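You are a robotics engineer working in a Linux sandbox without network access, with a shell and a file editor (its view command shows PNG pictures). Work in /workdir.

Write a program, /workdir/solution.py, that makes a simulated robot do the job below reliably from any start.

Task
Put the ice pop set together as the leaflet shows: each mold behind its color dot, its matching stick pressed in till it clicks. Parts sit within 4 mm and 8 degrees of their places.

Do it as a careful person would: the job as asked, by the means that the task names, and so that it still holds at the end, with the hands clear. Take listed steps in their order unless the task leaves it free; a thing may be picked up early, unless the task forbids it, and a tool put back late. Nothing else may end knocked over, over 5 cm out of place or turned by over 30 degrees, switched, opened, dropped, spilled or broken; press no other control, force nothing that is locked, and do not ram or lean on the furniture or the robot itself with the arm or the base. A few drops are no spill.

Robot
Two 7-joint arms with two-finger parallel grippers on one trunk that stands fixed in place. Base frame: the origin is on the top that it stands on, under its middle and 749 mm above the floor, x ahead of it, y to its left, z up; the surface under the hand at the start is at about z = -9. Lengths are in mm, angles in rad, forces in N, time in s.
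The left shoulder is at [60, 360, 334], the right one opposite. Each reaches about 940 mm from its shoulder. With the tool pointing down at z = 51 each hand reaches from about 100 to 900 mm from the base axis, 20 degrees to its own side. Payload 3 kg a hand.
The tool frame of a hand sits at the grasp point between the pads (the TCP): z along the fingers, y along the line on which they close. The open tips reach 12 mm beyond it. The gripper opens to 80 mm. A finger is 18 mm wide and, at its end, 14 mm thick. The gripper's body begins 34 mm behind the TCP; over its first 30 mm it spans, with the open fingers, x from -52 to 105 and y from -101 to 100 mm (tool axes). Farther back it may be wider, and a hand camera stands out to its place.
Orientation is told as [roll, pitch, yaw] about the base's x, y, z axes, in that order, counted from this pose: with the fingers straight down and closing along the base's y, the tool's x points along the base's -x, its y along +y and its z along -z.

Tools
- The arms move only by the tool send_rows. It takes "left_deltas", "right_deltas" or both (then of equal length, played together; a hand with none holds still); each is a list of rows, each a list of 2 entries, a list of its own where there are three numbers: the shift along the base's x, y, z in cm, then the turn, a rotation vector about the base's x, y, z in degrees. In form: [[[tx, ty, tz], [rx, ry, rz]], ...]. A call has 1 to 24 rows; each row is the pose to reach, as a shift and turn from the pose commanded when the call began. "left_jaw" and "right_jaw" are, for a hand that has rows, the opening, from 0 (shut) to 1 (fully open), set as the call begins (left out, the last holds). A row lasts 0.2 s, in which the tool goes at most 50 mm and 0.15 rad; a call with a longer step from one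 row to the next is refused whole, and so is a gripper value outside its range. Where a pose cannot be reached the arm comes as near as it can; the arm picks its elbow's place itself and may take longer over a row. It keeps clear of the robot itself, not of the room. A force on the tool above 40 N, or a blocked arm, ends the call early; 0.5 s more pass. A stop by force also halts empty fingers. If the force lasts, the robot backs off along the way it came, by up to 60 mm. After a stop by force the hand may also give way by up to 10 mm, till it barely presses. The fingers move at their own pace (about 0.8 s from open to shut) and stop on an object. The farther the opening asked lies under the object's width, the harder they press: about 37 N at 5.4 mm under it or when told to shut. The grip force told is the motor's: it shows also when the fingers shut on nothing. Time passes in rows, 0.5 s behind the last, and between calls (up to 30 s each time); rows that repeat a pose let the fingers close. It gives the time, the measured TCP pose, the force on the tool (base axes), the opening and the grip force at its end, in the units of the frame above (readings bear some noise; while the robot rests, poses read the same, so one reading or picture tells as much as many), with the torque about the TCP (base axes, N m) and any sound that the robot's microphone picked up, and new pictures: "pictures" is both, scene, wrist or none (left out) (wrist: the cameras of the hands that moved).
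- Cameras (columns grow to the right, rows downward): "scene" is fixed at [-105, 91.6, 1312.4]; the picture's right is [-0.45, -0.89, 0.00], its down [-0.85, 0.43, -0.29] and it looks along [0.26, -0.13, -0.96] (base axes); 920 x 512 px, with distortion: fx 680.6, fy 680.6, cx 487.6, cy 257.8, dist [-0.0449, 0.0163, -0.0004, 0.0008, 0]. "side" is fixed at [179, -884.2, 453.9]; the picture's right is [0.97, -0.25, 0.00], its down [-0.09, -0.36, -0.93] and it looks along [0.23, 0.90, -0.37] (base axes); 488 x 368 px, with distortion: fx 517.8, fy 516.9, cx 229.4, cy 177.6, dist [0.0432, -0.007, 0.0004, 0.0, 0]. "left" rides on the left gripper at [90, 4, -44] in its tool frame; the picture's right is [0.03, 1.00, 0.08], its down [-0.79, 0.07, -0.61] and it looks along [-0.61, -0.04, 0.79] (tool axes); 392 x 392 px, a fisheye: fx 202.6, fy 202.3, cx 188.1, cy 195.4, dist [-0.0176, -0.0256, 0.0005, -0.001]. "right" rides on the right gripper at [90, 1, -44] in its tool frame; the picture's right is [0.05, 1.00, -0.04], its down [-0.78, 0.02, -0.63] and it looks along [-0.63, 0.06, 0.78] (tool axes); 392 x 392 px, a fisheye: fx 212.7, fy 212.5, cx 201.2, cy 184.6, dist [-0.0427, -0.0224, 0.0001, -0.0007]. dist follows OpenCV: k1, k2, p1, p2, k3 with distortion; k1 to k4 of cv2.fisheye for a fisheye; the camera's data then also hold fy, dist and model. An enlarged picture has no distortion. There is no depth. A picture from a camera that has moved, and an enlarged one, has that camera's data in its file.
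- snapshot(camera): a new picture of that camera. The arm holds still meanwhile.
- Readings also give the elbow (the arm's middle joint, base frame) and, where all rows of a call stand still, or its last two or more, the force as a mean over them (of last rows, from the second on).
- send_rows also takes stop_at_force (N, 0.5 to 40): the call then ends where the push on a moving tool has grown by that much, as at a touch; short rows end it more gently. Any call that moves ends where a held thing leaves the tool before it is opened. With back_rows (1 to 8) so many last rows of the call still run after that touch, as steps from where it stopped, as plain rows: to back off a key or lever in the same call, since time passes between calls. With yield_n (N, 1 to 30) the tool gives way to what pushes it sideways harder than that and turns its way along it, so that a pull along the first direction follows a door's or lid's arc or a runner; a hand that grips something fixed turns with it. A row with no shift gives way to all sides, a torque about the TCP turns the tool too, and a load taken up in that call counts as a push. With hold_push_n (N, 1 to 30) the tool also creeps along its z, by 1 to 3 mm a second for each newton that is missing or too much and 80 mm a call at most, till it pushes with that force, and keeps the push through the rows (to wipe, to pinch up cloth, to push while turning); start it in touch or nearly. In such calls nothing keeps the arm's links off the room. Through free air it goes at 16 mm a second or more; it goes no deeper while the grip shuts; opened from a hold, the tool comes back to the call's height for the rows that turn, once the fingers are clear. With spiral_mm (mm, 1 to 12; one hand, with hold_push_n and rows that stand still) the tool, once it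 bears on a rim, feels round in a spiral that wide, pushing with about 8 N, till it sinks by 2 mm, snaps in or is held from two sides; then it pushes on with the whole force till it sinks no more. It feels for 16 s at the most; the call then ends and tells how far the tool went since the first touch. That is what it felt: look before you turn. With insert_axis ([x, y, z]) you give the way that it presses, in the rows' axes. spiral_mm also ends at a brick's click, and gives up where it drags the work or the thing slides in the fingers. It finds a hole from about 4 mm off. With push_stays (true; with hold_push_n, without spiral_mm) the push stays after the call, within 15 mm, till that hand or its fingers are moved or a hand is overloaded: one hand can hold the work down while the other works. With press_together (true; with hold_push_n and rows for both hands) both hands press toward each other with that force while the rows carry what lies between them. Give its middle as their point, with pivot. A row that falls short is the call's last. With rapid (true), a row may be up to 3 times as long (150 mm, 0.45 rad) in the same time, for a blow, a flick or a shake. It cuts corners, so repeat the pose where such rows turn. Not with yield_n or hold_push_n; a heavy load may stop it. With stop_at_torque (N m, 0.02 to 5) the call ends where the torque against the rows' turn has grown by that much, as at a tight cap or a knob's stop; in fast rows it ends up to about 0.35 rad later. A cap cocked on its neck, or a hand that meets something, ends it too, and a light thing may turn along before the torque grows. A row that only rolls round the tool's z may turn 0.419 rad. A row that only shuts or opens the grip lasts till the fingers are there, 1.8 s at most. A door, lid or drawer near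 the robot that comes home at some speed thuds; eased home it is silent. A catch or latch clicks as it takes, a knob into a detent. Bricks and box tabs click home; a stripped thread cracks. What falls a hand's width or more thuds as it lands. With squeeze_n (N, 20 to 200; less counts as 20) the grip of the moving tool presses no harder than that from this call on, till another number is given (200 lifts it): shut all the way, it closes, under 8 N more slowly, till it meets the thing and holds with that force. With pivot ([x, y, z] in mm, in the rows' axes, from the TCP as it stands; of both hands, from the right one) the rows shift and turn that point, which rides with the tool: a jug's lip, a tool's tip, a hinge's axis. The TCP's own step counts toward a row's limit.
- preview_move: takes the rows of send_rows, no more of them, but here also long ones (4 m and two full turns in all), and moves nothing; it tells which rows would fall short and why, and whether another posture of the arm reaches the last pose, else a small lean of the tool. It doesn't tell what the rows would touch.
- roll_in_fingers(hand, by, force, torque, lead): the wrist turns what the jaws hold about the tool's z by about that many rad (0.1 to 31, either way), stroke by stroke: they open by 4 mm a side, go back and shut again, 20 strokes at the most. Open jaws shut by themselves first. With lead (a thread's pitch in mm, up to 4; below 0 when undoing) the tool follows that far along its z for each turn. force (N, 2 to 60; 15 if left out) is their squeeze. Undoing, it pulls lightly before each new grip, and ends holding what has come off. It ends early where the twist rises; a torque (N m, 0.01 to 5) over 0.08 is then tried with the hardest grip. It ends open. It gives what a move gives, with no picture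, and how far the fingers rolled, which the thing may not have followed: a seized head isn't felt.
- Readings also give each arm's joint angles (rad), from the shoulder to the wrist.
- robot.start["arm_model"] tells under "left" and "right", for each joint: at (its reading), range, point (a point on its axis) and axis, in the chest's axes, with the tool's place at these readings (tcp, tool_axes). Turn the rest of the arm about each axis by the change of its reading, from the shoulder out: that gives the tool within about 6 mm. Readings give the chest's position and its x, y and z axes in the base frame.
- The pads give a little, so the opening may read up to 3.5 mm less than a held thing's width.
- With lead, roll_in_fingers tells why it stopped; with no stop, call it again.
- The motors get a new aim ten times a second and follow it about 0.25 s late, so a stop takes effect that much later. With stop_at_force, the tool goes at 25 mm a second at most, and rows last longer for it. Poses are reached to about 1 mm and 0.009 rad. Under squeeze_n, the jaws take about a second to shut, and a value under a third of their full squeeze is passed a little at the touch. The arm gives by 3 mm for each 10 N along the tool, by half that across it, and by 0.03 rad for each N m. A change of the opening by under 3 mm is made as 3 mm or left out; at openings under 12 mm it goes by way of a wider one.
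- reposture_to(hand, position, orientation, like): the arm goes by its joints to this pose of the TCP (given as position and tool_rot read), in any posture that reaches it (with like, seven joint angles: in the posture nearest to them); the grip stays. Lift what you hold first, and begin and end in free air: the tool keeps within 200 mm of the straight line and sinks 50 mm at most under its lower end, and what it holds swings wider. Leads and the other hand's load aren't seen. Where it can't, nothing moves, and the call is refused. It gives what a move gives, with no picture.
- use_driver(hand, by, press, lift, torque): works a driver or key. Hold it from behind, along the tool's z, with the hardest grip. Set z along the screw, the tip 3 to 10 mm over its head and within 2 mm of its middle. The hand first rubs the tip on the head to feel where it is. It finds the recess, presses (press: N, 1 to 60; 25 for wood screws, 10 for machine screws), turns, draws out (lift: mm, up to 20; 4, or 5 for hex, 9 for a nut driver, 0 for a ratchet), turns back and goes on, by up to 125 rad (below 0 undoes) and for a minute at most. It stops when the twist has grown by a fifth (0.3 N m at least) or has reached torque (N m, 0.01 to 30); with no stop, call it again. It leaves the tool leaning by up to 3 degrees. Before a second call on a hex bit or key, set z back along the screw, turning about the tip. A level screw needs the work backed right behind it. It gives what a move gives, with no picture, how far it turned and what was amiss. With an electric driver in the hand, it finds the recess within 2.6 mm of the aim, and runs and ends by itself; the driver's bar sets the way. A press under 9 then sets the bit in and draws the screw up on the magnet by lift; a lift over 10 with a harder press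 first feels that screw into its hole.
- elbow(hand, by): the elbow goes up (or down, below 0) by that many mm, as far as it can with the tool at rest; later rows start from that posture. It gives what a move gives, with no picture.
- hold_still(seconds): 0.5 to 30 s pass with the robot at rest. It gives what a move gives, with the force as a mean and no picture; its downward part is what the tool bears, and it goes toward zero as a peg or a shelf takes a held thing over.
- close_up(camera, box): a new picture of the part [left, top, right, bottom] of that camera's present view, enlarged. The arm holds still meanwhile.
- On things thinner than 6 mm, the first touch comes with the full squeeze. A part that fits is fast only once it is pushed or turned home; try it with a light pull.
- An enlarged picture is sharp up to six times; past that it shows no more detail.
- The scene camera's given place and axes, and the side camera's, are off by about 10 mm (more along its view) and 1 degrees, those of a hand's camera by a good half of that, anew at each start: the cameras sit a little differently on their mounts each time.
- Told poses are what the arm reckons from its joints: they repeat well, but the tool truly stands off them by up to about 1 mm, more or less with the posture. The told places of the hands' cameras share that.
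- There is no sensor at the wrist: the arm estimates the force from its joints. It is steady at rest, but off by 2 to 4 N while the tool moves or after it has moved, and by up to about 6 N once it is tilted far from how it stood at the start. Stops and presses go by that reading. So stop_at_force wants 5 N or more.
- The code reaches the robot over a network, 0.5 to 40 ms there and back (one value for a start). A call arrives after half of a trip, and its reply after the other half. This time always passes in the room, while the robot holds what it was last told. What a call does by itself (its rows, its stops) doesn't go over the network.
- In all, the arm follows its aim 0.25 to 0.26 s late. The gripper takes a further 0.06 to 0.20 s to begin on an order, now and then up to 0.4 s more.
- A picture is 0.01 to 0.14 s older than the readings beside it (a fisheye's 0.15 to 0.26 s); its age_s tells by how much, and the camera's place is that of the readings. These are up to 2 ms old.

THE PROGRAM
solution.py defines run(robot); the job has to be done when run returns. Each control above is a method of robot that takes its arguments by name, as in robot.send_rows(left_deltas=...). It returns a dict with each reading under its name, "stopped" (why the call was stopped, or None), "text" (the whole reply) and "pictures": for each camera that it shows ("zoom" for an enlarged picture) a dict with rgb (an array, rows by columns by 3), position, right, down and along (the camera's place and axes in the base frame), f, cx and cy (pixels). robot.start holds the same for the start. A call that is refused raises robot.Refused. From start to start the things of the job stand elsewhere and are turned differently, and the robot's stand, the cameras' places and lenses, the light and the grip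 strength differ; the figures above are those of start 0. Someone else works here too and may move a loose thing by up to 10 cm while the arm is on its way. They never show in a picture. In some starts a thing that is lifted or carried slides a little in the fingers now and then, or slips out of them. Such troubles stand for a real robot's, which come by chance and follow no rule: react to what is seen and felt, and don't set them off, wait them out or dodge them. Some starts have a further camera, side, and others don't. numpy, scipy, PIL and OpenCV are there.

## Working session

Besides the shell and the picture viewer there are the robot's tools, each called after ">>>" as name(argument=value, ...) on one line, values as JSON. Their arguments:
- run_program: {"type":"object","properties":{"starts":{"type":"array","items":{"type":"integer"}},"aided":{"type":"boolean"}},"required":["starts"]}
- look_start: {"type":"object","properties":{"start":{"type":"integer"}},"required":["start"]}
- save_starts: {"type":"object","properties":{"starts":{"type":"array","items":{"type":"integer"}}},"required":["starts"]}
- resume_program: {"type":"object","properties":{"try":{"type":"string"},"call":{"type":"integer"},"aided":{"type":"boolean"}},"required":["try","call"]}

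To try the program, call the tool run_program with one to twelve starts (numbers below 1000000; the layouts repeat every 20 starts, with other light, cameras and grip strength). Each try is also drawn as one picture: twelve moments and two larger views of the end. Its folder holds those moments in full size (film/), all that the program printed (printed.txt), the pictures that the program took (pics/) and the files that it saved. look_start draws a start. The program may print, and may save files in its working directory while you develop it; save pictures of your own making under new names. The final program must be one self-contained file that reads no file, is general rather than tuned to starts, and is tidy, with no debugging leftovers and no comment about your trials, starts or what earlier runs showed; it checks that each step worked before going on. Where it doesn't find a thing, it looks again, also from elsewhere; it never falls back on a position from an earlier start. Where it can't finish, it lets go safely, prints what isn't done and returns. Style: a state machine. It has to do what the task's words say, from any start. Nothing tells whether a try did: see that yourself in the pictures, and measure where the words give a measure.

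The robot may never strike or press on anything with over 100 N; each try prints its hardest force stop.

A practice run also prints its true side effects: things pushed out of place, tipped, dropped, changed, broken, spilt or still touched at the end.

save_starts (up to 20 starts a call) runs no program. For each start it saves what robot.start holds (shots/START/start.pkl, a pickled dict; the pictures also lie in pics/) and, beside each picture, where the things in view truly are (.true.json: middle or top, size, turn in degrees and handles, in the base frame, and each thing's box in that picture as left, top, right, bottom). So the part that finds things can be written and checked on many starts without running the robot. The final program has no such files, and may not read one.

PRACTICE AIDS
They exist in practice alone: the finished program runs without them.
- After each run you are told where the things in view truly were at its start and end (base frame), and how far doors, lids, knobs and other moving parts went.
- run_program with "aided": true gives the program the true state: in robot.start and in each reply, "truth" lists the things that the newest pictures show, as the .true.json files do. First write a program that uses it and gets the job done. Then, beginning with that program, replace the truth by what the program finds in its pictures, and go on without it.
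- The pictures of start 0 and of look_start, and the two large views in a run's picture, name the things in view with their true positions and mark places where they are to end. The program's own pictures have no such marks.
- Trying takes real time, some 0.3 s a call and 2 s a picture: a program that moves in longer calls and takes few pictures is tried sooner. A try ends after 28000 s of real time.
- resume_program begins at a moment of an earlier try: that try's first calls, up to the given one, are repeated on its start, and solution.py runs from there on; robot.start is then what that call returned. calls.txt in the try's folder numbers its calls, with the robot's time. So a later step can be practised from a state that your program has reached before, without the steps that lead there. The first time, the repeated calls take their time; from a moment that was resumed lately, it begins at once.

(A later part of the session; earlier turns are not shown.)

>>> run_program(starts=[130,131,132,133,134,135,136,137,138,139])

```text
start 130: the program ran to its end; ended at 913 s after 701 calls; force stops 0; side effects: none; picture: runs/046_start130/film.png
truly, at the start (base frame, mm): ice pop stand middle [380.0, -5.0, 17.0], turned 168.0 degrees; red ice pop mold middle [351.0, 283.0, 8.0], turned 76.0 degrees; orange ice pop mold middle [503.0, 320.0, 8.0], turned 58.0 degrees; yellow ice pop mold middle [446.0, 184.0, 8.0], turned -109.0 degrees; green ice pop mold middle [460.0, 259.0, 8.0], turned 61.0 degrees; blue ice pop mold middle [326.0, 215.0, 8.0], turned -105.0 degrees; purple ice pop mold middle [371.0, 365.0, 8.0], turned 76.0 degrees; red ice pop stick middle [229.0, -318.0, 58.0], turned -93.0 degrees; orange ice pop stick middle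 [342.0, -191.0, 58.0], turned -85.0 degrees; yellow ice pop stick middle [314.0, -335.0, 58.0], turned 64.0 degrees; green ice pop stick middle [328.0, -263.0, 58.0], turned -106.0 degrees; blue ice pop stick middle [243.0, -246.0, 58.0], turned 79.0 degrees; purple ice pop stick middle [257.0, -174.0, 58.0], turned -101.0 degrees; leaflet middle [614.0, -24.0, 124.0], turned -103.0 degrees; mold tray middle [412.0, 268.0, -2.0], turned -104.0 degrees; bamboo drying board middle [286.0, -255.0, 26.0], turned -101.0 degrees
truly, at the end (base frame, mm): ice pop stand middle [380.0, -5.0, 17.0], turned 168.0 degrees; red ice pop mold middle [443.0, -52.0, 42.0], turned -12.0 degrees; orange ice pop mold middle [374.0, -37.0, 42.0], turned -11.0 degrees; yellow ice pop mold middle [304.0, -24.0, 42.0], turned -11.0 degrees; green ice pop mold middle [457.0, 13.0, 42.0], turned -12.0 degrees; blue ice pop mold middle [386.0, 28.0, 42.0], turned -12.0 degrees; purple ice pop mold middle [318.0, 42.0, 42.0], turned -12.0 degrees; red ice pop stick middle [443.0, -52.0, 78.0], turned -12.0 degrees; orange ice pop stick middle [374.0, -37.0, 78.0], turned -11.0 degrees; yellow ice pop stick middle [304.0, -24.0, 78.0], turned 168.0 degrees; green ice pop stick middle [458.0, 13.0, 78.0], turned 168.0 degrees; blue ice pop stick middle [387.0, 28.0, 78.0], turned -11.0 degrees; purple ice pop stick middle [317.0, 43.0, 78.0], turned -13.0 degrees
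All molds are in the stand and all sticks have clicked.

start 131: the program ran to its end; ended at 1000 s after 713 calls; force stops 0; side effects: none; picture: runs/046_start131/film.png
truly, at the start (base frame, mm): ice pop stand middle [362.0, -120.0, 14.0], turned 6.0 degrees; red ice pop mold middle [264.0, 196.0, 6.0], turned 96.0 degrees; orange ice pop mold middle [380.0, 116.0, 6.0], turned 94.0 degrees; yellow ice pop mold middle [382.0, 200.0, 6.0], turned -83.0 degrees; green ice pop mold middle [278.0, 101.0, 6.0], turned 130.0 degrees; blue ice pop mold middle [400.0, 280.0, 6.0], turned -132.0 degrees; purple ice pop mold middle [255.0, 282.0, 6.0], turned 96.0 degrees; red ice pop stick middle [323.0, -296.0, 52.0], turned 111.0 degrees; orange ice pop stick middle [357.0, -426.0, 52.0], turned 112.0 degrees; yellow ice pop stick middle [400.0, -276.0, 52.0], turned 105.0 degrees; green ice pop stick middle [433.0, -407.0, 52.0], turned -81.0 degrees; blue ice pop stick middle [417.0, -341.0, 52.0], turned -90.0 degrees; purple ice pop stick middle [340.0, -361.0, 52.0], turned 110.0 degrees; bamboo drying board middle [378.0, -351.0, 22.0], turned -75.0 degrees; leaflet middle [613.0, -26.0, 123.0], turned -87.0 degrees; mold tray middle [328.0, 203.0, -3.0], turned -84.0 degrees
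truly, at the end (base frame, mm): ice pop stand middle [362.0, -119.0, 14.0], turned 6.0 degrees; red ice pop mold middle [293.0, -96.0, 37.0], turned -174.0 degrees; orange ice pop mold middle [359.0, -89.0, 37.0], turned 6.0 degrees; yellow ice pop mold middle [422.0, -81.0, 37.0], turned 6.0 degrees; green ice pop mold middle [299.0, -156.0, 37.0], turned -174.0 degrees; blue ice pop mold middle [365.0, -150.0, 37.0], turned 6.0 degrees; purple ice pop mold middle [430.0, -142.0, 37.0], turned -174.0 degrees; red ice pop stick middle [293.0, -96.0, 70.0], turned -174.0 degrees; orange ice pop stick middle [359.0, -89.0, 70.0], turned -174.0 degrees; yellow ice pop stick middle [423.0, -81.0, 70.0], turned -175.0 degrees; green ice pop stick middle [300.0, -156.0, 70.0], turned 6.0 degrees; blue ice pop stick middle [365.0, -150.0, 70.0], turned 6.0 degrees; purple ice pop stick middle [431.0, -142.0, 70.0], turned -174.0 degrees; bamboo drying board middle [378.0, -351.0, 22.0], turned -75.0 degrees
All molds are in the stand and all sticks have clicked.

start 132: the program ran to its end; ended at 1032 s after 711 calls; force stops 0; side effects: none; picture: runs/046_start132/film.png
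truly, at the start (base frame, mm): ice pop stand middle [361.0, -81.0, 21.0], turned -75.0 degrees; red ice pop mold middle [249.0, 171.0, 12.0], turned 98.0 degrees; orange ice pop mold middle [359.0, 187.0, 12.0], turned 82.0 degrees; yellow ice pop mold middle [350.0, 256.0, 12.0], turned -92.0 degrees; green ice pop mold middle [245.0, 94.0, 12.0], turned 96.0 degrees; blue ice pop mold middle [370.0, 105.0, 12.0], turned -74.0 degrees; purple ice pop mold middle [238.0, 250.0, 12.0], turned 98.0 degrees; red ice pop stick middle [387.0, -281.0, 62.0], turned -88.0 degrees; orange ice pop stick middle [407.0, -351.0, 62.0], turned 106.0 degrees; yellow ice pop stick middle [427.0, -421.0, 62.0], turned 96.0 degrees; green ice pop stick middle [325.0, -375.0, 62.0], turned 88.0 degrees; blue ice pop stick middle [345.0, -445.0, 62.0], turned -84.0 degrees; purple ice pop stick middle [304.0, -305.0, 62.0], turned 106.0 degrees; bamboo drying board middle [366.0, -363.0, 30.0], turned -74.0 degrees; leaflet middle [593.0, -93.0, 128.0], turned -81.0 degrees; mold tray middle [308.0, 179.0, 3.0], turned -82.0 degrees
truly, at the end (base frame, mm): ice pop stand middle [361.0, -81.0, 21.0], turned -75.0 degrees; red ice pop mold middle [375.0, -5.0, 46.0], turned 105.0 degrees; orange ice pop mold middle [393.0, -73.0, 46.0], turned 105.0 degrees; yellow ice pop mold middle [412.0, -140.0, 46.0], turned 105.0 degrees; green ice pop mold middle [312.0, -22.0, 46.0], turned 105.0 degrees; blue ice pop mold middle [330.0, -89.0, 46.0], turned 105.0 degrees; purple ice pop mold middle [347.0, -157.0, 46.0], turned 105.0 degrees; red ice pop stick middle [375.0, -4.0, 81.0], turned -75.0 degrees; orange ice pop stick middle [393.0, -72.0, 81.0], turned 106.0 degrees;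 yellow ice pop stick middle [412.0, -139.0, 81.0], turned 106.0 degrees; green ice pop stick middle [312.0, -21.0, 81.0], turned -76.0 degrees; blue ice pop stick middle [330.0, -89.0, 81.0], turned 105.0 degrees; purple ice pop stick middle [348.0, -158.0, 81.0], turned 105.0 degrees; bamboo drying board middle [366.0, -363.0, 30.0], turned -74.0 degrees
All molds are in the stand and all sticks have clicked.

start 133: the program ran to its end; ended at 987 s after 726 calls; force stops 0; side effects: none; picture: runs/046_start133/film.png
truly, at the start (base frame, mm): ice pop stand middle [316.0, -154.0, 23.0], turned 35.0 degrees; red ice pop mold middle [256.0, 158.0, 14.0], turned 100.0 degrees; orange ice pop mold middle [394.0, 180.0, 14.0], turned 7.0 degrees; yellow ice pop mold middle [287.0, 74.0, 14.0], turned -8.0 degrees; green ice pop mold middle [361.0, 276.0, 14.0], turned 105.0 degrees; blue ice pop mold middle [391.0, 86.0, 14.0], turned -79.0 degrees; purple ice pop mold middle [241.0, 245.0, 14.0], turned 100.0 degrees; red ice pop stick middle [462.0, -437.0, 64.0], turned 98.0 degrees; orange ice pop stick middle [443.0, -292.0, 64.0], turned 98.0 degrees; yellow ice pop stick middle [357.0, -303.0, 64.0], turned -75.0 degrees; green ice pop stick middle [377.0, -448.0, 64.0], turned 98.0 degrees; blue ice pop stick middle [367.0, -376.0, 64.0], turned 98.0 degrees; purple ice pop stick middle [452.0, -364.0, 64.0], turned 98.0 degrees; bamboo drying board middle [410.0, -370.0, 32.0], turned -82.0 degrees; leaflet middle [624.0, -62.0, 130.0], turned -82.0 degrees; mold tray middle [320.0, 169.0, 4.0], turned -80.0 degrees
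truly, at the end (base frame, mm): ice pop stand middle [316.0, -154.0, 23.0], turned 35.0 degrees; red ice pop mold middle [239.0, -168.0, 48.0], turned 35.0 degrees; orange ice pop mold middle [296.0, -127.0, 48.0], turned 35.0 degrees; yellow ice pop mold middle [355.0, -86.0, 48.0], turned 36.0 degrees; green ice pop mold middle [276.0, -222.0, 48.0], turned 35.0 degrees; blue ice pop mold middle [336.0, -181.0, 48.0], turned 35.0 degrees; purple ice pop mold middle [394.0, -140.0, 48.0], turned -144.0 degrees; red ice pop stick middle [239.0, -168.0, 84.0], turned -145.0 degrees; orange ice pop stick middle [296.0, -126.0, 84.0], turned 35.0 degrees; yellow ice pop stick middle [356.0, -86.0, 84.0], turned -144.0 degrees; green ice pop stick middle [277.0, -222.0, 84.0], turned -144.0 degrees; blue ice pop stick middle [337.0, -181.0, 84.0], turned -145.0 degrees; purple ice pop stick middle [394.0, -140.0, 84.0], turned -144.0 degrees; bamboo drying board middle [410.0, -370.0, 32.0], turned -82.0 degrees
All molds are in the stand and all sticks have clicked.

start 134: the program ran to its end; ended at 1084 s after 731 calls; force stops 0; side effects: none; picture: runs/046_start134/film.png
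truly, at the start (base frame, mm): ice pop stand middle [297.0, 24.0, 14.0], turned 13.0 degrees; red ice pop mold middle [258.0, 305.0, 6.0], turned 98.0 degrees; orange ice pop mold middle [364.0, 399.0, 6.0], turned -82.0 degrees; yellow ice pop mold middle [366.0, 303.0, 6.0], turned 94.0 degrees; green ice pop mold middle [386.0, 233.0, 6.0], turned -84.0 degrees; blue ice pop mold middle [283.0, 227.0, 6.0], turned 95.0 degrees; purple ice pop mold middle [247.0, 383.0, 6.0], turned 98.0 degrees; red ice pop stick middle [324.0, -174.0, 51.0], turned 99.0 degrees; orange ice pop stick middle [411.0, -226.0, 51.0], turned -81.0 degrees; yellow ice pop stick middle [400.0, -161.0, 51.0], turned -91.0 degrees; green ice pop stick middle [346.0, -304.0, 51.0], turned -81.0 degrees; blue ice pop stick middle [422.0, -291.0, 51.0], turned -81.0 degrees; purple ice pop stick middle [335.0, -239.0, 51.0], turned -68.0 degrees; leaflet middle [609.0, 31.0, 123.0], turned -79.0 degrees; mold tray middle [317.0, 313.0, -2.0], turned -82.0 degrees; bamboo drying board middle [373.0, -232.0, 21.0], turned -81.0 degrees
truly, at the end (base frame, mm): ice pop stand middle [297.0, 25.0, 14.0], turned 13.0 degrees; red ice pop mold middle [228.0, 41.0, 36.0], turned 13.0 degrees; orange ice pop mold middle [290.0, 54.0, 36.0], turned 13.0 degrees; yellow ice pop mold middle [352.0, 69.0, 36.0], turned 13.0 degrees; green ice pop mold middle [242.0, -18.0, 36.0], turned 13.0 degrees; blue ice pop mold middle [304.0, -4.0, 36.0], turned -167.0 degrees; purple ice pop mold middle [365.0, 10.0, 36.0], turned 13.0 degrees; red ice pop stick middle [228.0, 41.0, 68.0], turned -167.0 degrees; orange ice pop stick middle [290.0, 55.0, 68.0], turned 13.0 degrees; yellow ice pop stick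 middle [353.0, 69.0, 68.0], turned 13.0 degrees; green ice pop stick middle [243.0, -18.0, 68.0], turned -168.0 degrees; blue ice pop stick middle [305.0, -3.0, 68.0], turned 13.0 degrees; purple ice pop stick middle [366.0, 10.0, 68.0], turned 13.0 degrees
All molds are in the stand and all sticks have clicked.

start 135: the program ran to its end; ended at 989 s after 700 calls; force stops 0; side effects: none; picture: runs/046_start135/film.png
truly, at the start (base frame, mm): ice pop stand middle [278.0, -99.0, 18.0], turned 151.0 degrees; red ice pop mold middle [285.0, 210.0, 10.0], turned 87.0 degrees; orange ice pop mold middle [300.0, 113.0, 10.0], turned 173.0 degrees; yellow ice pop mold middle [420.0, 98.0, 10.0], turned -92.0 degrees; green ice pop mold middle [433.0, 188.0, 10.0], turned -92.0 degrees; blue ice pop mold middle [427.0, 282.0, 10.0], turned 1.0 degrees; purple ice pop mold middle [290.0, 294.0, 10.0], turned 87.0 degrees; red ice pop stick middle [352.0, -340.0, 54.0], turned 81.0 degrees; orange ice pop stick middle [277.0, -328.0, 54.0], turned 77.0 degrees; yellow ice pop stick middle [287.0, -263.0, 54.0], turned 81.0 degrees; green ice pop stick middle [362.0, -275.0, 54.0], turned 80.0 degrees; blue ice pop stick middle [266.0, -392.0, 54.0], turned 81.0 degrees; purple ice pop stick middle [342.0, -404.0, 54.0], turned 81.0 degrees; leaflet middle [602.0, -75.0, 127.0], turned -93.0 degrees; bamboo drying board middle [314.0, -334.0, 25.0], turned -99.0 degrees; mold tray middle [348.0, 206.0, 2.0], turned -93.0 degrees
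truly, at the end (base frame, mm): ice pop stand middle [278.0, -99.0, 18.0], turned 151.0 degrees; red ice pop mold middle [319.0, -157.0, 40.0], turned -29.0 degrees; orange ice pop mold middle [264.0, -125.0, 40.0], turned 151.0 degrees; yellow ice pop mold middle [208.0, -95.0, 40.0], turned 151.0 degrees; green ice pop mold middle [349.0, -105.0, 40.0], turned -30.0 degrees; blue ice pop mold middle [293.0, -75.0, 40.0], turned -29.0 degrees; purple ice pop mold middle [237.0, -43.0, 40.0], turned -29.0 degrees; red ice pop stick middle [320.0, -157.0, 71.0], turned -29.0 degrees; orange ice pop stick middle [264.0, -125.0, 72.0], turned -30.0 degrees; yellow ice pop stick middle [208.0, -95.0, 72.0], turned 151.0 degrees; green ice pop stick middle [349.0, -105.0, 71.0], turned 150.0 degrees; blue ice pop stick middle [293.0, -74.0, 72.0], turned 151.0 degrees; purple ice pop stick middle [237.0, -43.0, 72.0], turned 151.0 degrees; bamboo drying board middle [314.0, -334.0, 25.0], turned -99.0 degrees
All molds are in the stand and all sticks have clicked.

start 136: the program ran to its end; ended at 1016 s after 694 calls; force stops 0; side effects: none; picture: runs/046_start136/film.png
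truly, at the start (base frame, mm): ice pop stand middle [256.0, -39.0, 21.0], turned -163.0 degrees; red ice pop mold middle [320.0, 275.0, 13.0], turned 77.0 degrees; orange ice pop mold middle [448.0, 324.0, 13.0], turned 67.0 degrees; yellow ice pop mold middle [420.0, 186.0, 13.0], turned -78.0 degrees; green ice pop mold middle [312.0, 185.0, 13.0], turned -170.0 degrees; blue ice pop mold middle [459.0, 252.0, 13.0], turned -115.0 degrees; purple ice pop mold middle [339.0, 360.0, 13.0], turned 77.0 degrees; red ice pop stick middle [239.0, -257.0, 59.0], turned -99.0 degrees; orange ice pop stick middle [298.0, -345.0, 59.0], turned 64.0 degrees; yellow ice pop stick middle [334.0, -213.0, 59.0], turned 74.0 degrees; green ice pop stick middle [257.0, -192.0, 59.0], turned 74.0 degrees; blue ice pop stick middle [316.0, -279.0, 59.0], turned -123.0 degrees; purple ice pop stick middle [220.0, -323.0, 59.0], turned -106.0 degrees; leaflet middle [567.0, -66.0, 130.0], turned -102.0 degrees; mold tray middle [383.0, 261.0, 4.0], turned -103.0 degrees; bamboo drying board middle [277.0, -268.0, 29.0], turned -106.0 degrees
truly, at the end (base frame, mm): ice pop stand middle [256.0, -38.0, 21.0], turned -163.0 degrees; red ice pop mold middle [328.0, -49.0, 44.0], turned -163.0 degrees; orange ice pop mold middle [265.0, -69.0, 44.0], turned 17.0 degrees; yellow ice pop mold middle [202.0, -87.0, 44.0], turned 17.0 degrees; green ice pop mold middle [310.0, 10.0, 44.0], turned -163.0 degrees; blue ice pop mold middle [248.0, -8.0, 44.0], turned 17.0 degrees; purple ice pop mold middle [184.0, -28.0, 44.0], turned 17.0 degrees; red ice pop stick middle [328.0, -48.0, 77.0], turned 17.0 degrees; orange ice pop stick middle [265.0, -69.0, 77.0], turned 17.0 degrees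; yellow ice pop stick middle [202.0, -86.0, 77.0], turned 17.0 degrees; green ice pop stick middle [310.0, 11.0, 77.0], turned 16.0 degrees; blue ice pop stick middle [248.0, -8.0, 77.0], turned -163.0 degrees; purple ice pop stick middle [185.0, -27.0, 77.0], turned 17.0 degrees
All molds are in the stand and all sticks have clicked.

start 137: the program ran to its end; ended at 983 s after 722 calls; force stops 0; side effects: none; picture: runs/046_start137/film.png
truly, at the start (base frame, mm): ice pop stand middle [399.0, -50.0, 19.0], turned 179.0 degrees; red ice pop mold middle [247.0, 238.0, 10.0], turned 103.0 degrees; orange ice pop mold middle [350.0, 357.0, 10.0], turned 4.0 degrees; yellow ice pop mold middle [273.0, 167.0, 10.0], turned 98.0 degrees; green ice pop mold middle [390.0, 191.0, 10.0], turned 117.0 degrees; blue ice pop mold middle [389.0, 268.0, 10.0], turned -70.0 degrees; purple ice pop mold middle [228.0, 323.0, 10.0], turned 103.0 degrees; red ice pop stick middle [466.0, -250.0, 58.0], turned 111.0 degrees; orange ice pop stick middle [390.0, -278.0, 58.0], turned -62.0 degrees; yellow ice pop stick middle [366.0, -214.0, 58.0], turned 111.0 degrees; green ice pop stick middle [415.0, -343.0, 58.0], turned -69.0 degrees; blue ice pop stick middle [442.0, -185.0, 58.0], turned -69.0 degrees; purple ice pop stick middle [491.0, -314.0, 58.0], turned 101.0 degrees; leaflet middle [626.0, 36.0, 127.0], turned -77.0 degrees; bamboo drying board middle [428.0, -264.0, 27.0], turned -69.0 degrees; mold tray middle [311.0, 252.0, 1.0], turned -77.0 degrees
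truly, at the end (base frame, mm): ice pop stand middle [399.0, -49.0, 19.0], turned 179.0 degrees; red ice pop mold middle [464.0, -82.0, 42.0], turned -1.0 degrees; orange ice pop mold middle [398.0, -82.0, 42.0], turned -1.0 degrees; yellow ice pop mold middle [331.0, -80.0, 42.0], turned -2.0 degrees; green ice pop mold middle [467.0, -19.0, 42.0], turned -1.0 degrees; blue ice pop mold middle [400.0, -17.0, 42.0], turned -1.0 degrees; purple ice pop mold middle [333.0, -16.0, 42.0], turned -1.0 degrees; red ice pop stick middle [465.0, -82.0, 76.0], turned 179.0 degrees; orange ice pop stick middle [398.0, -82.0, 76.0], turned -1.0 degrees; yellow ice pop stick middle [332.0, -80.0, 76.0], turned 178.0 degrees; green ice pop stick middle [467.0, -19.0, 76.0], turned -1.0 degrees; blue ice pop stick middle [400.0, -17.0, 76.0], turned -2.0 degrees; purple ice pop stick middle [334.0, -16.0, 76.0], turned 179.0 degrees
All molds are in the stand and all sticks have clicked.

start 138: the program ran to its end; ended at 930 s after 697 calls; force stops 0; side effects: none; picture: runs/046_start138/film.png
truly, at the start (base frame, mm): ice pop stand middle [310.0, -93.0, 22.0], turned 5.0 degrees; red ice pop mold middle [313.0, 226.0, 14.0], turned 88.0 degrees; orange ice pop mold middle [431.0, 129.0, 14.0], turned -87.0 degrees; yellow ice pop mold middle [428.0, 222.0, 14.0], turned -113.0 degrees; green ice pop mold middle [415.0, 299.0, 14.0], turned -93.0 degrees; blue ice pop mold middle [315.0, 137.0, 14.0], turned 89.0 degrees; purple ice pop mold middle [316.0, 303.0, 14.0], turned 88.0 degrees; red ice pop stick middle [401.0, -320.0, 60.0], turned 64.0 degrees; orange ice pop stick middle [383.0, -385.0, 60.0], turned 75.0 degrees; yellow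 ice pop stick middle [306.0, -364.0, 60.0], turned 58.0 degrees; green ice pop stick middle [324.0, -299.0, 60.0], turned -105.0 degrees; blue ice pop stick middle [419.0, -254.0, 60.0], turned 58.0 degrees; purple ice pop stick middle [342.0, -233.0, 60.0], turned 84.0 degrees; bamboo drying board middle [363.0, -309.0, 30.0], turned -105.0 degrees; leaflet middle [618.0, -112.0, 131.0], turned -91.0 degrees; mold tray middle [370.0, 224.0, 6.0], turned -92.0 degrees
truly, at the end (base frame, mm): ice pop stand middle [310.0, -93.0, 22.0], turned 5.0 degrees; red ice pop mold middle [241.0, -68.0, 45.0], turned -175.0 degrees; orange ice pop mold middle [307.0, -63.0, 45.0], turned 5.0 degrees; yellow ice pop mold middle [373.0, -57.0, 45.0], turned 5.0 degrees; green ice pop mold middle [247.0, -130.0, 45.0], turned 4.0 degrees; blue ice pop mold middle [313.0, -125.0, 45.0], turned 5.0 degrees; purple ice pop mold middle [379.0, -119.0, 45.0], turned -174.0 degrees; red ice pop stick middle [242.0, -68.0, 79.0], turned 5.0 degrees; orange ice pop stick middle [308.0, -63.0, 78.0], turned -175.0 degrees; yellow ice pop stick middle [373.0, -57.0, 78.0], turned 4.0 degrees; green ice pop stick middle [248.0, -130.0, 79.0], turned -176.0 degrees; blue ice pop stick middle [313.0, -125.0, 78.0], turned 5.0 degrees; purple ice pop stick middle [380.0, -119.0, 79.0], turned 6.0 degrees; bamboo drying board middle [363.0, -309.0, 30.0], turned -105.0 degrees
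All molds are in the stand and all sticks have clicked.

start 139: the program ran to its end; ended at 1327 s after 855 calls; force stops 0; side effects: none; picture: runs/046_start139/film.png
truly, at the start (base frame, mm): ice pop stand middle [402.0, -37.0, 23.0], turned 92.0 degrees; red ice pop mold middle [262.0, 248.0, 14.0], turned 92.0 degrees; orange ice pop mold middle [256.0, 167.0, 14.0], turned -96.0 degrees; yellow ice pop mold middle [400.0, 344.0, 14.0], turned -58.0 degrees; green ice pop mold middle [405.0, 166.0, 14.0], turned -127.0 degrees; blue ice pop mold middle [402.0, 253.0, 14.0], turned 88.0 degrees; purple ice pop mold middle [259.0, 334.0, 14.0], turned 92.0 degrees; red ice pop stick middle [296.0, -301.0, 64.0], turned -84.0 degrees; orange ice pop stick middle [390.0, -364.0, 64.0], turned -84.0 degrees; yellow ice pop stick middle [382.0, -291.0, 64.0], turned 112.0 degrees; green ice pop stick middle [288.0, -228.0, 64.0], turned 96.0 degrees; blue ice pop stick middle [304.0, -374.0, 64.0], turned -68.0 degrees; purple ice pop stick middle [374.0, -218.0, 64.0], turned 101.0 degrees; leaflet middle [595.0, -15.0, 130.0], turned -89.0 degrees; bamboo drying board middle [339.0, -296.0, 32.0], turned -84.0 degrees; mold tray middle [326.0, 250.0, 4.0], turned -88.0 degrees
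truly, at the end (base frame, mm): ice pop stand middle [402.0, -37.0, 23.0], turned 92.0 degrees; red ice pop mold middle [372.0, -110.0, 48.0], turned 92.0 degrees; orange ice pop mold middle [370.0, -38.0, 48.0], turned 92.0 degrees; yellow ice pop mold middle [367.0, 34.0, 48.0], turned 92.0 degrees; green ice pop mold middle [439.0, -107.0, 48.0], turned 92.0 degrees; blue ice pop mold middle [437.0, -37.0, 48.0], turned 92.0 degrees; purple ice pop mold middle [434.0, 35.0, 48.0], turned 92.0 degrees; red ice pop stick middle [372.0, -109.0, 84.0], turned -88.0 degrees; orange ice pop stick middle [370.0, -38.0, 84.0], turned -88.0 degrees; yellow ice pop stick middle [367.0, 35.0, 84.0], turned 92.0 degrees; green ice pop stick middle [439.0, -107.0, 84.0], turned -88.0 degrees; blue ice pop stick middle [437.0, -37.0, 84.0], turned -88.0 degrees; purple ice pop stick middle [434.0, 36.0, 84.0], turned 92.0 degrees; bamboo drying board middle [339.0, -296.0, 32.0], turned -84.0 degrees
blue mold, pick: it left the fingers
blue mold, pick: it left the fingers
All molds are in the stand and all sticks have clicked.
```

```bash
cd /workdir; cmp solution.py dev/solution_046.py && cmp solution.py dev/core.py && echo same; ls runs | tail -3; grep -n "open(\|truth\|pickle\|import " solution.py | grep -v "rig.open\|def open"; grep -n "print(" solution.py
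```

```text
same
046_start137
046_start138
046_start139
9:import contextlib
10:import functools
11:import heapq
12:import itertools
13:from dataclasses import dataclass, field
14:from enum import Enum, auto
16:import cv2
17:import numpy as np
18:from numpy.linalg import inv, norm
19:from scipy import ndimage
20:from scipy.optimize import least_squares, linear_sum_assignment
21:from scipy.spatial.transform import Rotation
1576:                print(f"{self.part or 'the set'}, {state.name.lower()}: {trouble}")
1592:            print(f"Not done: {', '.join(undone)}.")
1594:            print("All molds are in the stand and all sticks have clicked.")
```

>>> run_program(starts=[140,141,142,143,144,145,146,147,148,149])

```text
start 140: the program ran to its end; ended at 987 s after 703 calls; force stops 0; side effects: none; picture: runs/047_start140/film.png
truly, at the start (base frame, mm): ice pop stand middle [311.0, -37.0, 16.0], turned -168.0 degrees; red ice pop mold middle [243.0, 175.0, 7.0], turned 105.0 degrees; orange ice pop mold middle [380.0, 115.0, 7.0], turned 130.0 degrees; yellow ice pop mold middle [343.0, 201.0, 7.0], turned 121.0 degrees; green ice pop mold middle [339.0, 297.0, 7.0], turned -76.0 degrees; blue ice pop mold middle [264.0, 96.0, 7.0], turned 62.0 degrees; purple ice pop mold middle [223.0, 255.0, 7.0], turned 105.0 degrees; red ice pop stick middle [497.0, -389.0, 54.0], turned -66.0 degrees; orange ice pop stick middle [383.0, -277.0, 54.0], turned -75.0 degrees; yellow ice pop stick middle [401.0, -343.0, 54.0], turned 105.0 degrees; green ice pop stick middle [479.0, -322.0, 54.0], turned -75.0 degrees; blue ice pop stick middle [461.0, -255.0, 54.0], turned 106.0 degrees; purple ice pop stick middle [419.0, -410.0, 54.0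], turned 119.0 degrees; leaflet middle [603.0, 40.0, 124.0], turned -75.0 degrees; bamboo drying board middle [440.0, -333.0, 24.0], turned -75.0 degrees; mold tray middle [303.0, 191.0, -2.0], turned -75.0 degrees
truly, at the end (base frame, mm): ice pop stand middle [310.0, -37.0, 16.0], turned -168.0 degrees; red ice pop mold middle [383.0, -52.0, 39.0], turned 12.0 degrees; orange ice pop mold middle [316.0, -68.0, 39.0], turned 12.0 degrees; yellow ice pop mold middle [252.0, -82.0, 39.0], turned 12.0 degrees; green ice pop mold middle [368.0, 8.0, 39.0], turned -168.0 degrees; blue ice pop mold middle [302.0, -7.0, 39.0], turned 12.0 degrees; purple ice pop mold middle [238.0, -20.0, 39.0], turned 12.0 degrees; red ice pop stick middle [383.0, -52.0, 73.0], turned 12.0 degrees; orange ice pop stick middle [316.0, -67.0, 72.0], turned 12.0 degrees; yellow ice pop stick middle [253.0, -81.0, 73.0], turned -168.0 degrees; green ice pop stick middle [368.0, 8.0, 73.0], turned 12.0 degrees; blue ice pop stick middle [303.0, -7.0, 73.0], turned -167.0 degrees; purple ice pop stick middle [239.0, -20.0, 73.0], turned -168.0 degrees; bamboo drying board middle [440.0, -332.0, 24.0], turned -75.0 degrees
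All molds are in the stand and all sticks have clicked.

start 141: the program ran to its end; ended at 1234 s after 785 calls; force stops 0; side effects: none; picture: runs/047_start141/film.png
truly, at the start (base frame, mm): ice pop stand middle [262.0, 22.0, 17.0], turned -159.0 degrees; red ice pop mold middle [243.0, 327.0, 8.0], turned 85.0 degrees; orange ice pop mold middle [234.0, 256.0, 8.0], turned 84.0 degrees; yellow ice pop mold middle [370.0, 410.0, 8.0], turned 86.0 degrees; green ice pop mold middle [375.0, 310.0, 8.0], turned -137.0 degrees; blue ice pop mold middle [376.0, 227.0, 8.0], turned 93.0 degrees; purple ice pop mold middle [251.0, 409.0, 8.0], turned 85.0 degrees; red ice pop stick middle [221.0, -134.0, 55.0], turned 73.0 degrees; orange ice pop stick middle [283.0, -280.0, 55.0], turned -94.0 degrees; yellow ice pop stick middle [203.0, -270.0, 55.0], turned 83.0 degrees; green ice pop stick middle [212.0, -202.0, 55.0], turned 83.0 degrees; blue ice pop stick middle [300.0, -145.0, 55.0], turned -99.0 degrees; purple ice pop stick middle [291.0, -212.0, 55.0], turned -82.0 degrees; leaflet middle [524.0, 10.0, 125.0], turned -94.0 degrees; bamboo drying board middle [252.0, -207.0, 25.0], turned -97.0 degrees; mold tray middle [304.0, 321.0, -1.0], turned -95.0 degrees
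truly, at the end (base frame, mm): ice pop stand middle [262.0, 22.0, 17.0], turned -159.0 degrees; red ice pop mold middle [335.0, 18.0, 40.0], turned 21.0 degrees; orange ice pop mold middle [274.0, -7.0, 40.0], turned -159.0 degrees; yellow ice pop mold middle [211.0, -31.0, 40.0], turned 21.0 degrees; green ice pop mold middle [312.0, 75.0, 40.0], turned 22.0 degrees; blue ice pop mold middle [250.0, 52.0, 40.0], turned 22.0 degrees; purple ice pop mold middle [188.0, 27.0, 40.0], turned 21.0 degrees; red ice pop stick middle [336.0, 19.0, 73.0], turned 21.0 degrees; orange ice pop stick middle [274.0, -7.0, 73.0], turned 20.0 degrees; yellow ice pop stick middle [210.0, -31.0, 73.0], turned -159.0 degrees; green ice pop stick middle [312.0, 75.0, 73.0], turned 22.0 degrees; blue ice pop stick middle [250.0, 52.0, 73.0], turned -158.0 degrees; purple ice pop stick middle [189.0, 27.0, 73.0], turned -159.0 degrees
All molds are in the stand and all sticks have clicked.

start 142: the program ran to its end; ended at 960 s after 689 calls; force stops 0; side effects: none; picture: runs/047_start142/film.png
truly, at the start (base frame, mm): ice pop stand middle [278.0, -6.0, 16.0], turned 93.0 degrees; red ice pop mold middle [348.0, 268.0, 8.0], turned 78.0 degrees; orange ice pop mold middle [337.0, 203.0, 8.0], turned -107.0 degrees; yellow ice pop mold middle [455.0, 241.0, 8.0], turned -128.0 degrees; green ice pop mold middle [482.0, 311.0, 8.0], turned -123.0 degrees; blue ice pop mold middle [451.0, 171.0, 8.0], turned 73.0 degrees; purple ice pop mold middle [365.0, 344.0, 8.0], turned 78.0 degrees; red ice pop stick middle [238.0, -288.0, 53.0], turned -90.0 degrees; orange ice pop stick middle [238.0, -221.0, 53.0], turned -90.0 degrees; yellow ice pop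 stick middle [316.0, -288.0, 53.0], turned -90.0 degrees; green ice pop stick middle [316.0, -355.0, 53.0], turned -90.0 degrees; blue ice pop stick middle [237.0, -354.0, 53.0], turned -90.0 degrees; purple ice pop stick middle [317.0, -222.0, 53.0], turned -104.0 degrees; mold tray middle [405.0, 255.0, -1.0], turned -102.0 degrees; leaflet middle [593.0, -62.0, 125.0], turned -102.0 degrees; bamboo drying board middle [277.0, -288.0, 24.0], turned -90.0 degrees
truly, at the end (base frame, mm): ice pop stand middle [279.0, -5.0, 16.0], turned 93.0 degrees; red ice pop mold middle [252.0, -72.0, 39.0], turned 93.0 degrees; orange ice pop mold middle [248.0, -6.0, 39.0], turned 93.0 degrees; yellow ice pop mold middle [246.0, 58.0, 39.0], turned 94.0 degrees; green ice pop mold middle [313.0, -67.0, 39.0], turned 93.0 degrees; blue ice pop mold middle [310.0, -4.0, 39.0], turned 93.0 degrees; purple ice pop mold middle [305.0, 61.0, 39.0], turned 94.0 degrees; red ice pop stick middle [252.0, -71.0, 71.0], turned -87.0 degrees; orange ice pop stick middle [248.0, -6.0, 71.0], turned 94.0 degrees; yellow ice pop stick middle [245.0, 59.0, 71.0], turned -86.0 degrees; green ice pop stick middle [313.0, -67.0, 71.0], turned -86.0 degrees; blue ice pop stick middle [310.0, -4.0, 71.0], turned -87.0 degrees; purple ice pop stick middle [305.0, 62.0, 71.0], turned -86.0 degrees
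All molds are in the stand and all sticks have clicked.

start 143: the program ran to its end; ended at 1189 s after 766 calls; force stops 0; side effects: none; picture: runs/047_start143/film.png
truly, at the start (base frame, mm): ice pop stand middle [271.0, -104.0, 19.0], turned 2.0 degrees; red ice pop mold middle [236.0, 178.0, 10.0], turned 90.0 degrees; orange ice pop mold middle [245.0, 83.0, 10.0], turned 98.0 degrees; yellow ice pop mold middle [348.0, 247.0, 10.0], turned 106.0 degrees; green ice pop mold middle [368.0, 180.0, 10.0], turned 81.0 degrees; blue ice pop mold middle [355.0, 99.0, 10.0], turned -4.0 degrees; purple ice pop mold middle [235.0, 258.0, 10.0], turned 90.0 degrees; red ice pop stick middle [288.0, -298.0, 59.0], turned -75.0 degrees; orange ice pop stick middle [244.0, -457.0, 59.0], turned 105.0 degrees; yellow ice pop stick middle [225.0, -389.0, 59.0], turned -59.0 degrees; green ice pop stick middle [306.0, -367.0, 59.0], turned 105.0 degrees; blue ice pop stick middle [207.0, -320.0, 59.0], turned 115.0 degrees; purple ice pop stick middle [324.0, -436.0, 59.0], turned -75.0 degrees; leaflet middle [552.0, 33.0, 127.0], turned -88.0 degrees; bamboo drying board middle [266.0, -378.0, 28.0], turned -75.0 degrees; mold tray middle [295.0, 178.0, 1.0], turned -90.0 degrees
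truly, at the end (base frame, mm): ice pop stand middle [271.0, -104.0, 19.0], turned 2.0 degrees; red ice pop mold middle [201.0, -74.0, 43.0], turned -178.0 degrees; orange ice pop mold middle [269.0, -71.0, 43.0], turned 2.0 degrees; yellow ice pop mold middle [339.0, -69.0, 43.0], turned -178.0 degrees; green ice pop mold middle [204.0, -138.0, 43.0], turned -178.0 degrees; blue ice pop mold middle [272.0, -136.0, 43.0], turned 2.0 degrees; purple ice pop mold middle [341.0, -134.0, 43.0], turned 2.0 degrees; red ice pop stick middle [201.0, -74.0, 78.0], turned 2.0 degrees; orange ice pop stick middle [269.0, -71.0, 78.0], turned -177.0 degrees; yellow ice pop stick middle [340.0, -69.0, 78.0], turned 2.0 degrees; green ice pop stick middle [204.0, -138.0, 78.0], turned -177.0 degrees; blue ice pop stick middle [272.0, -136.0, 78.0], turned 1.0 degrees; purple ice pop stick middle [341.0, -134.0, 78.0], turned 2.0 degrees; bamboo drying board middle [266.0, -378.0, 28.0], turned -75.0 degrees
yellow mold, pick: it left the fingers
All molds are in the stand and all sticks have clicked.

start 144: the program ran to its end; ended at 990 s after 693 calls; force stops 0; side effects: none; picture: runs/047_start144/film.png
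truly, at the start (base frame, mm): ice pop stand middle [291.0, -2.0, 20.0], turned 4.0 degrees; red ice pop mold middle [274.0, 303.0, 11.0], turned 90.0 degrees; orange ice pop mold middle [403.0, 224.0, 11.0], turned -75.0 degrees; yellow ice pop mold middle [385.0, 384.0, 11.0], turned -104.0 degrees; green ice pop mold middle [268.0, 231.0, 11.0], turned -98.0 degrees; blue ice pop mold middle [413.0, 299.0, 11.0], turned -91.0 degrees; purple ice pop mold middle [275.0, 383.0, 11.0], turned 90.0 degrees; red ice pop stick middle [283.0, -176.0, 60.0], turned -90.0 degrees; orange ice pop stick middle [284.0, -249.0, 60.0], turned -93.0 degrees; yellow ice pop stick middle [367.0, -319.0, 60.0], turned -95.0 degrees; green ice pop stick middle [367.0, -176.0, 60.0], turned 90.0 degrees; blue ice pop stick middle [283.0, -319.0, 60.0], turned -90.0 degrees; purple ice pop stick middle [367.0, -248.0, 60.0], turned 90.0 degrees; bamboo drying board middle [325.0, -248.0, 29.0], turned -90.0 degrees; leaflet middle [586.0, 22.0, 127.0], turned -92.0 degrees; mold tray middle [333.0, 302.0, 2.0], turned -90.0 degrees
truly, at the end (base frame, mm): ice pop stand middle [291.0, -2.0, 20.0], turned 4.0 degrees; red ice pop mold middle [218.0, 26.0, 44.0], turned 5.0 degrees; orange ice pop mold middle [288.0, 31.0, 44.0], turned 5.0 degrees; yellow ice pop mold middle [357.0, 37.0, 44.0], turned 4.0 degrees; green ice pop mold middle [223.0, -40.0, 44.0], turned 5.0 degrees; blue ice pop mold middle [293.0, -35.0, 44.0], turned 5.0 degrees; purple ice pop mold middle [362.0, -29.0, 44.0], turned 5.0 degrees; red ice pop stick middle [219.0, 26.0, 79.0], turned 5.0 degrees; orange ice pop stick middle [289.0, 31.0, 79.0], turned 5.0 degrees; yellow ice pop stick middle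 [357.0, 37.0, 79.0], turned 4.0 degrees; green ice pop stick middle [224.0, -39.0, 79.0], turned 5.0 degrees; blue ice pop stick middle [293.0, -35.0, 79.0], turned 5.0 degrees; purple ice pop stick middle [363.0, -29.0, 79.0], turned -175.0 degrees
All molds are in the stand and all sticks have clicked.

start 145: the program ran to its end; ended at 1000 s after 690 calls; force stops 0; side effects: none; picture: runs/047_start145/film.png
truly, at the start (base frame, mm): ice pop stand middle [364.0, 92.0, 20.0], turned -74.0 degrees; red ice pop mold middle [301.0, 362.0, 12.0], turned 92.0 degrees; orange ice pop mold middle [410.0, 286.0, 12.0], turned 110.0 degrees; yellow ice pop mold middle [417.0, 381.0, 12.0], turned 102.0 degrees; green ice pop mold middle [419.0, 453.0, 12.0], turned -97.0 degrees; blue ice pop mold middle [303.0, 271.0, 12.0], turned 113.0 degrees; purple ice pop mold middle [299.0, 440.0, 12.0], turned 92.0 degrees; red ice pop stick middle [329.0, -159.0, 56.0], turned 83.0 degrees; orange ice pop stick middle [404.0, -93.0, 56.0], turned -89.0 degrees; yellow ice pop stick middle [405.0, -158.0, 56.0], turned -89.0 degrees; green ice pop stick middle [330.0, -223.0, 56.0], turned -89.0 degrees; blue ice pop stick middle [406.0, -222.0, 56.0], turned -89.0 degrees; purple ice pop stick middle [328.0, -95.0, 56.0], turned -89.0 degrees; leaflet middle [636.0, 94.0, 130.0], turned -88.0 degrees; bamboo drying board middle [367.0, -158.0, 28.0], turned -89.0 degrees; mold tray middle [359.0, 364.0, 4.0], turned -88.0 degrees
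truly, at the end (base frame, mm): ice pop stand middle [364.0, 92.0, 20.0], turned -75.0 degrees; red ice pop mold middle [376.0, 160.0, 42.0], turned 105.0 degrees; orange ice pop mold middle [393.0, 100.0, 42.0], turned 105.0 degrees; yellow ice pop mold middle [408.0, 40.0, 42.0], turned 106.0 degrees; green ice pop mold middle [319.0, 144.0, 42.0], turned 106.0 degrees; blue ice pop mold middle [336.0, 85.0, 42.0], turned 106.0 degrees; purple ice pop mold middle [352.0, 25.0, 42.0], turned 106.0 degrees; red ice pop stick middle [376.0, 160.0, 73.0], turned 105.0 degrees; orange ice pop stick middle [393.0, 100.0, 73.0], turned -74.0 degrees; yellow ice pop stick middle [408.0, 40.0, 73.0], turned -74.0 degrees; green ice pop stick middle [319.0, 145.0, 73.0], turned -74.0 degrees; blue ice pop stick middle [336.0, 85.0, 73.0], turned -74.0 degrees; purple ice pop stick middle [352.0, 25.0, 74.0], turned -74.0 degrees; mold tray middle [358.0, 369.0, 4.0], turned -89.0 degrees
All molds are in the stand and all sticks have clicked.

start 146: the program ran to its end; ended at 1006 s after 733 calls; force stops 0; side effects: none; picture: runs/047_start146/film.png
truly, at the start (base frame, mm): ice pop stand middle [320.0, 14.0, 22.0], turned 29.0 degrees; red ice pop mold middle [311.0, 273.0, 14.0], turned 91.0 degrees; orange ice pop mold middle [293.0, 202.0, 14.0], turned 90.0 degrees; yellow ice pop mold middle [445.0, 359.0, 14.0], turned 74.0 degrees; green ice pop mold middle [428.0, 281.0, 14.0], turned 97.0 degrees; blue ice pop mold middle [449.0, 190.0, 14.0], turned 53.0 degrees; purple ice pop mold middle [310.0, 355.0, 14.0], turned 91.0 degrees; red ice pop stick middle [411.0, -352.0, 61.0], turned -76.0 degrees; orange ice pop stick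 middle [328.0, -283.0, 61.0], turned 105.0 degrees; yellow ice pop stick middle [329.0, -353.0, 61.0], turned 91.0 degrees; green ice pop stick middle [327.0, -213.0, 61.0], turned -88.0 degrees; blue ice pop stick middle [410.0, -212.0, 61.0], turned 91.0 degrees; purple ice pop stick middle [411.0, -282.0, 61.0], turned 91.0 degrees; leaflet middle [630.0, -13.0, 130.0], turned -90.0 degrees; mold tray middle [372.0, 274.0, 5.0], turned -89.0 degrees; bamboo drying board middle [369.0, -282.0, 30.0], turned -89.0 degrees
truly, at the end (base frame, mm): ice pop stand middle [320.0, 14.0, 22.0], turned 29.0 degrees; red ice pop mold middle [244.0, 10.0, 46.0], turned -151.0 degrees; orange ice pop mold middle [304.0, 42.0, 46.0], turned -151.0 degrees; yellow ice pop mold middle [365.0, 75.0, 46.0], turned 29.0 degrees; green ice pop mold middle [276.0, -46.0, 46.0], turned 29.0 degrees; blue ice pop mold middle [335.0, -14.0, 46.0], turned 29.0 degrees; purple ice pop mold middle [395.0, 19.0, 46.0], turned 29.0 degrees; red ice pop stick middle [245.0, 10.0, 80.0], turned 28.0 degrees; orange ice pop stick middle [304.0, 42.0, 80.0], turned -151.0 degrees; yellow ice pop stick middle [364.0, 75.0, 80.0], turned -151.0 degrees; green ice pop stick middle [277.0, -46.0, 80.0], turned -151.0 degrees; blue ice pop stick middle [336.0, -14.0, 80.0], turned -151.0 degrees; purple ice pop stick middle [396.0, 19.0, 80.0], turned -152.0 degrees; bamboo drying board middle [369.0, -282.0, 30.0], turned -89.0 degrees
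All molds are in the stand and all sticks have clicked.

start 147: the program ran to its end; ended at 1121 s after 786 calls; force stops 0; side effects: none; picture: runs/047_start147/film.png
truly, at the start (base frame, mm): ice pop stand middle [237.0, 27.0, 23.0], turned 23.0 degrees; red ice pop mold middle [227.0, 280.0, 14.0], turned 93.0 degrees; orange ice pop mold middle [232.0, 195.0, 14.0], turned -87.0 degrees; yellow ice pop mold middle [342.0, 218.0, 14.0], turned 115.0 degrees; green ice pop mold middle [335.0, 297.0, 14.0], turned -78.0 degrees; blue ice pop mold middle [332.0, 386.0, 14.0], turned -88.0 degrees; purple ice pop mold middle [221.0, 366.0, 14.0], turned 93.0 degrees; red ice pop stick middle [284.0, -192.0, 61.0], turned 94.0 degrees; orange ice pop stick middle [365.0, -186.0, 61.0], turned 94.0 degrees; yellow ice pop stick middle [375.0, -323.0, 61.0], turned 94.0 degrees; green ice pop stick middle [294.0, -329.0, 61.0], turned 94.0 degrees; blue ice pop stick middle [289.0, -261.0, 61.0], turned -75.0 degrees; purple ice pop stick middle [370.0, -255.0, 61.0], turned 94.0 degrees; leaflet middle [565.0, 36.0, 131.0], turned -84.0 degrees; mold tray middle [290.0, 284.0, 5.0], turned -87.0 degrees; bamboo drying board middle [330.0, -258.0, 31.0], turned -86.0 degrees
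truly, at the end (base frame, mm): ice pop stand middle [237.0, 26.0, 23.0], turned 23.0 degrees; red ice pop mold middle [164.0, 30.0, 46.0], turned 24.0 degrees; orange ice pop mold middle [224.0, 56.0, 46.0], turned 23.0 degrees; yellow ice pop mold middle [286.0, 80.0, 46.0], turned 23.0 degrees; green ice pop mold middle [188.0, -29.0, 46.0], turned 23.0 degrees; blue ice pop mold middle [250.0, -3.0, 46.0], turned 23.0 degrees; purple ice pop mold middle [310.0, 24.0, 46.0], turned 23.0 degrees; red ice pop stick middle [164.0, 30.0, 79.0], turned 24.0 degrees; orange ice pop stick middle [224.0, 56.0, 79.0], turned -158.0 degrees; yellow ice pop stick middle [286.0, 81.0, 79.0], turned -157.0 degrees; green ice pop stick middle [188.0, -29.0, 80.0], turned -157.0 degrees; blue ice pop stick middle [250.0, -3.0, 80.0], turned 22.0 degrees; purple ice pop stick middle [311.0, 24.0, 80.0], turned -157.0 degrees
All molds are in the stand and all sticks have clicked.

start 148: the program ran to its end; ended at 960 s after 697 calls; force stops 0; side effects: none; picture: runs/047_start148/film.png
truly, at the start (base frame, mm): ice pop stand middle [326.0, 2.0, 19.0], turned 179.0 degrees; red ice pop mold middle [312.0, 272.0, 10.0], turned 86.0 degrees; orange ice pop mold middle [422.0, 332.0, 10.0], turned 112.0 degrees; yellow ice pop mold middle [428.0, 195.0, 10.0], turned -90.0 degrees; green ice pop mold middle [307.0, 175.0, 10.0], turned 89.0 degrees; blue ice pop mold middle [427.0, 263.0, 10.0], turned 101.0 degrees; purple ice pop mold middle [318.0, 350.0, 10.0], turned 86.0 degrees; red ice pop stick middle [240.0, -336.0, 60.0], turned -120.0 degrees; orange ice pop stick middle [360.0, -219.0, 60.0], turned 59.0 degrees; yellow ice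 pop stick middle [259.0, -266.0, 60.0], turned -105.0 degrees; green ice pop stick middle [278.0, -197.0, 60.0], turned 89.0 degrees; blue ice pop stick middle [341.0, -289.0, 60.0], turned -102.0 degrees; purple ice pop stick middle [322.0, -359.0, 60.0], turned 80.0 degrees; leaflet middle [593.0, -47.0, 127.0], turned -93.0 degrees; mold tray middle [370.0, 268.0, 1.0], turned -94.0 degrees; bamboo drying board middle [300.0, -278.0, 28.0], turned -105.0 degrees
truly, at the end (base frame, mm): ice pop stand middle [326.0, 3.0, 19.0], turned 179.0 degrees; red ice pop mold middle [395.0, -32.0, 44.0], turned 179.0 degrees; orange ice pop mold middle [325.0, -30.0, 44.0], turned -1.0 degrees; yellow ice pop mold middle [254.0, -29.0, 44.0], turned 0.0 degrees; green ice pop mold middle [397.0, 33.0, 44.0], turned -1.0 degrees; blue ice pop mold middle [328.0, 36.0, 44.0], turned -1.0 degrees; purple ice pop mold middle [257.0, 36.0, 44.0], turned -1.0 degrees; red ice pop stick middle [395.0, -32.0, 79.0], turned 179.0 degrees; orange ice pop stick middle [326.0, -30.0, 79.0], turned -1.0 degrees; yellow ice pop stick middle [254.0, -29.0, 79.0], turned -1.0 degrees; green ice pop stick middle [397.0, 33.0, 79.0], turned -1.0 degrees; blue ice pop stick middle [327.0, 36.0, 79.0], turned -1.0 degrees; purple ice pop stick middle [257.0, 36.0, 79.0], turned 179.0 degrees
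All molds are in the stand and all sticks have clicked.

start 149: the program ran to its end; ended at 1073 s after 768 calls; force stops 0; side effects: none; picture: runs/047_start149/film.png
truly, at the start (base frame, mm): ice pop stand middle [216.0, -36.0, 19.0], turned -157.0 degrees; red ice pop mold middle [236.0, 244.0, 10.0], turned 86.0 degrees; orange ice pop mold middle [230.0, 168.0, 10.0], turned 59.0 degrees; yellow ice pop mold middle [357.0, 145.0, 10.0], turned -103.0 degrees; green ice pop mold middle [348.0, 320.0, 10.0], turned 86.0 degrees; blue ice pop mold middle [351.0, 255.0, 10.0], turned 83.0 degrees; purple ice pop mold middle [241.0, 320.0, 10.0], turned 86.0 degrees; red ice pop stick middle [289.0, -311.0, 58.0], turned 78.0 degrees; orange ice pop stick middle [206.0, -312.0, 58.0], turned 95.0 degrees; yellow ice pop stick middle [288.0, -241.0, 58.0], turned 91.0 degrees; green ice pop stick middle [207.0, -382.0, 58.0], turned -89.0 degrees; blue ice pop stick middle [290.0, -381.0, 58.0], turned -89.0 degrees; purple ice pop stick middle [205.0, -243.0, 58.0], turned -89.0 degrees; leaflet middle [511.0, -101.0, 127.0], turned -97.0 degrees; bamboo drying board middle [247.0, -312.0, 27.0], turned -89.0 degrees; mold tray middle [292.0, 239.0, 1.0], turned -94.0 degrees
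truly, at the end (base frame, mm): ice pop stand middle [216.0, -35.0, 19.0], turned -157.0 degrees; red ice pop mold middle [291.0, -37.0, 43.0], turned -157.0 degrees; orange ice pop mold middle [229.0, -63.0, 43.0], turned 23.0 degrees; yellow ice pop mold middle [166.0, -90.0, 43.0], turned 23.0 degrees; green ice pop mold middle [266.0, 21.0, 43.0], turned 23.0 degrees; blue ice pop mold middle [204.0, -5.0, 43.0], turned -157.0 degrees; purple ice pop mold middle [140.0, -32.0, 43.0], turned 23.0 degrees; red ice pop stick middle [292.0, -37.0, 77.0], turned 23.0 degrees; orange ice pop stick middle [229.0, -63.0, 77.0], turned -157.0 degrees; yellow ice pop stick middle [167.0, -90.0, 77.0], turned 23.0 degrees; green ice pop stick middle [267.0, 22.0, 77.0], turned 23.0 degrees; blue ice pop stick middle [205.0, -5.0, 77.0], turned 23.0 degrees; purple ice pop stick middle [140.0, -32.0, 77.0], turned -157.0 degrees
All molds are in the stand and all sticks have clicked.
```

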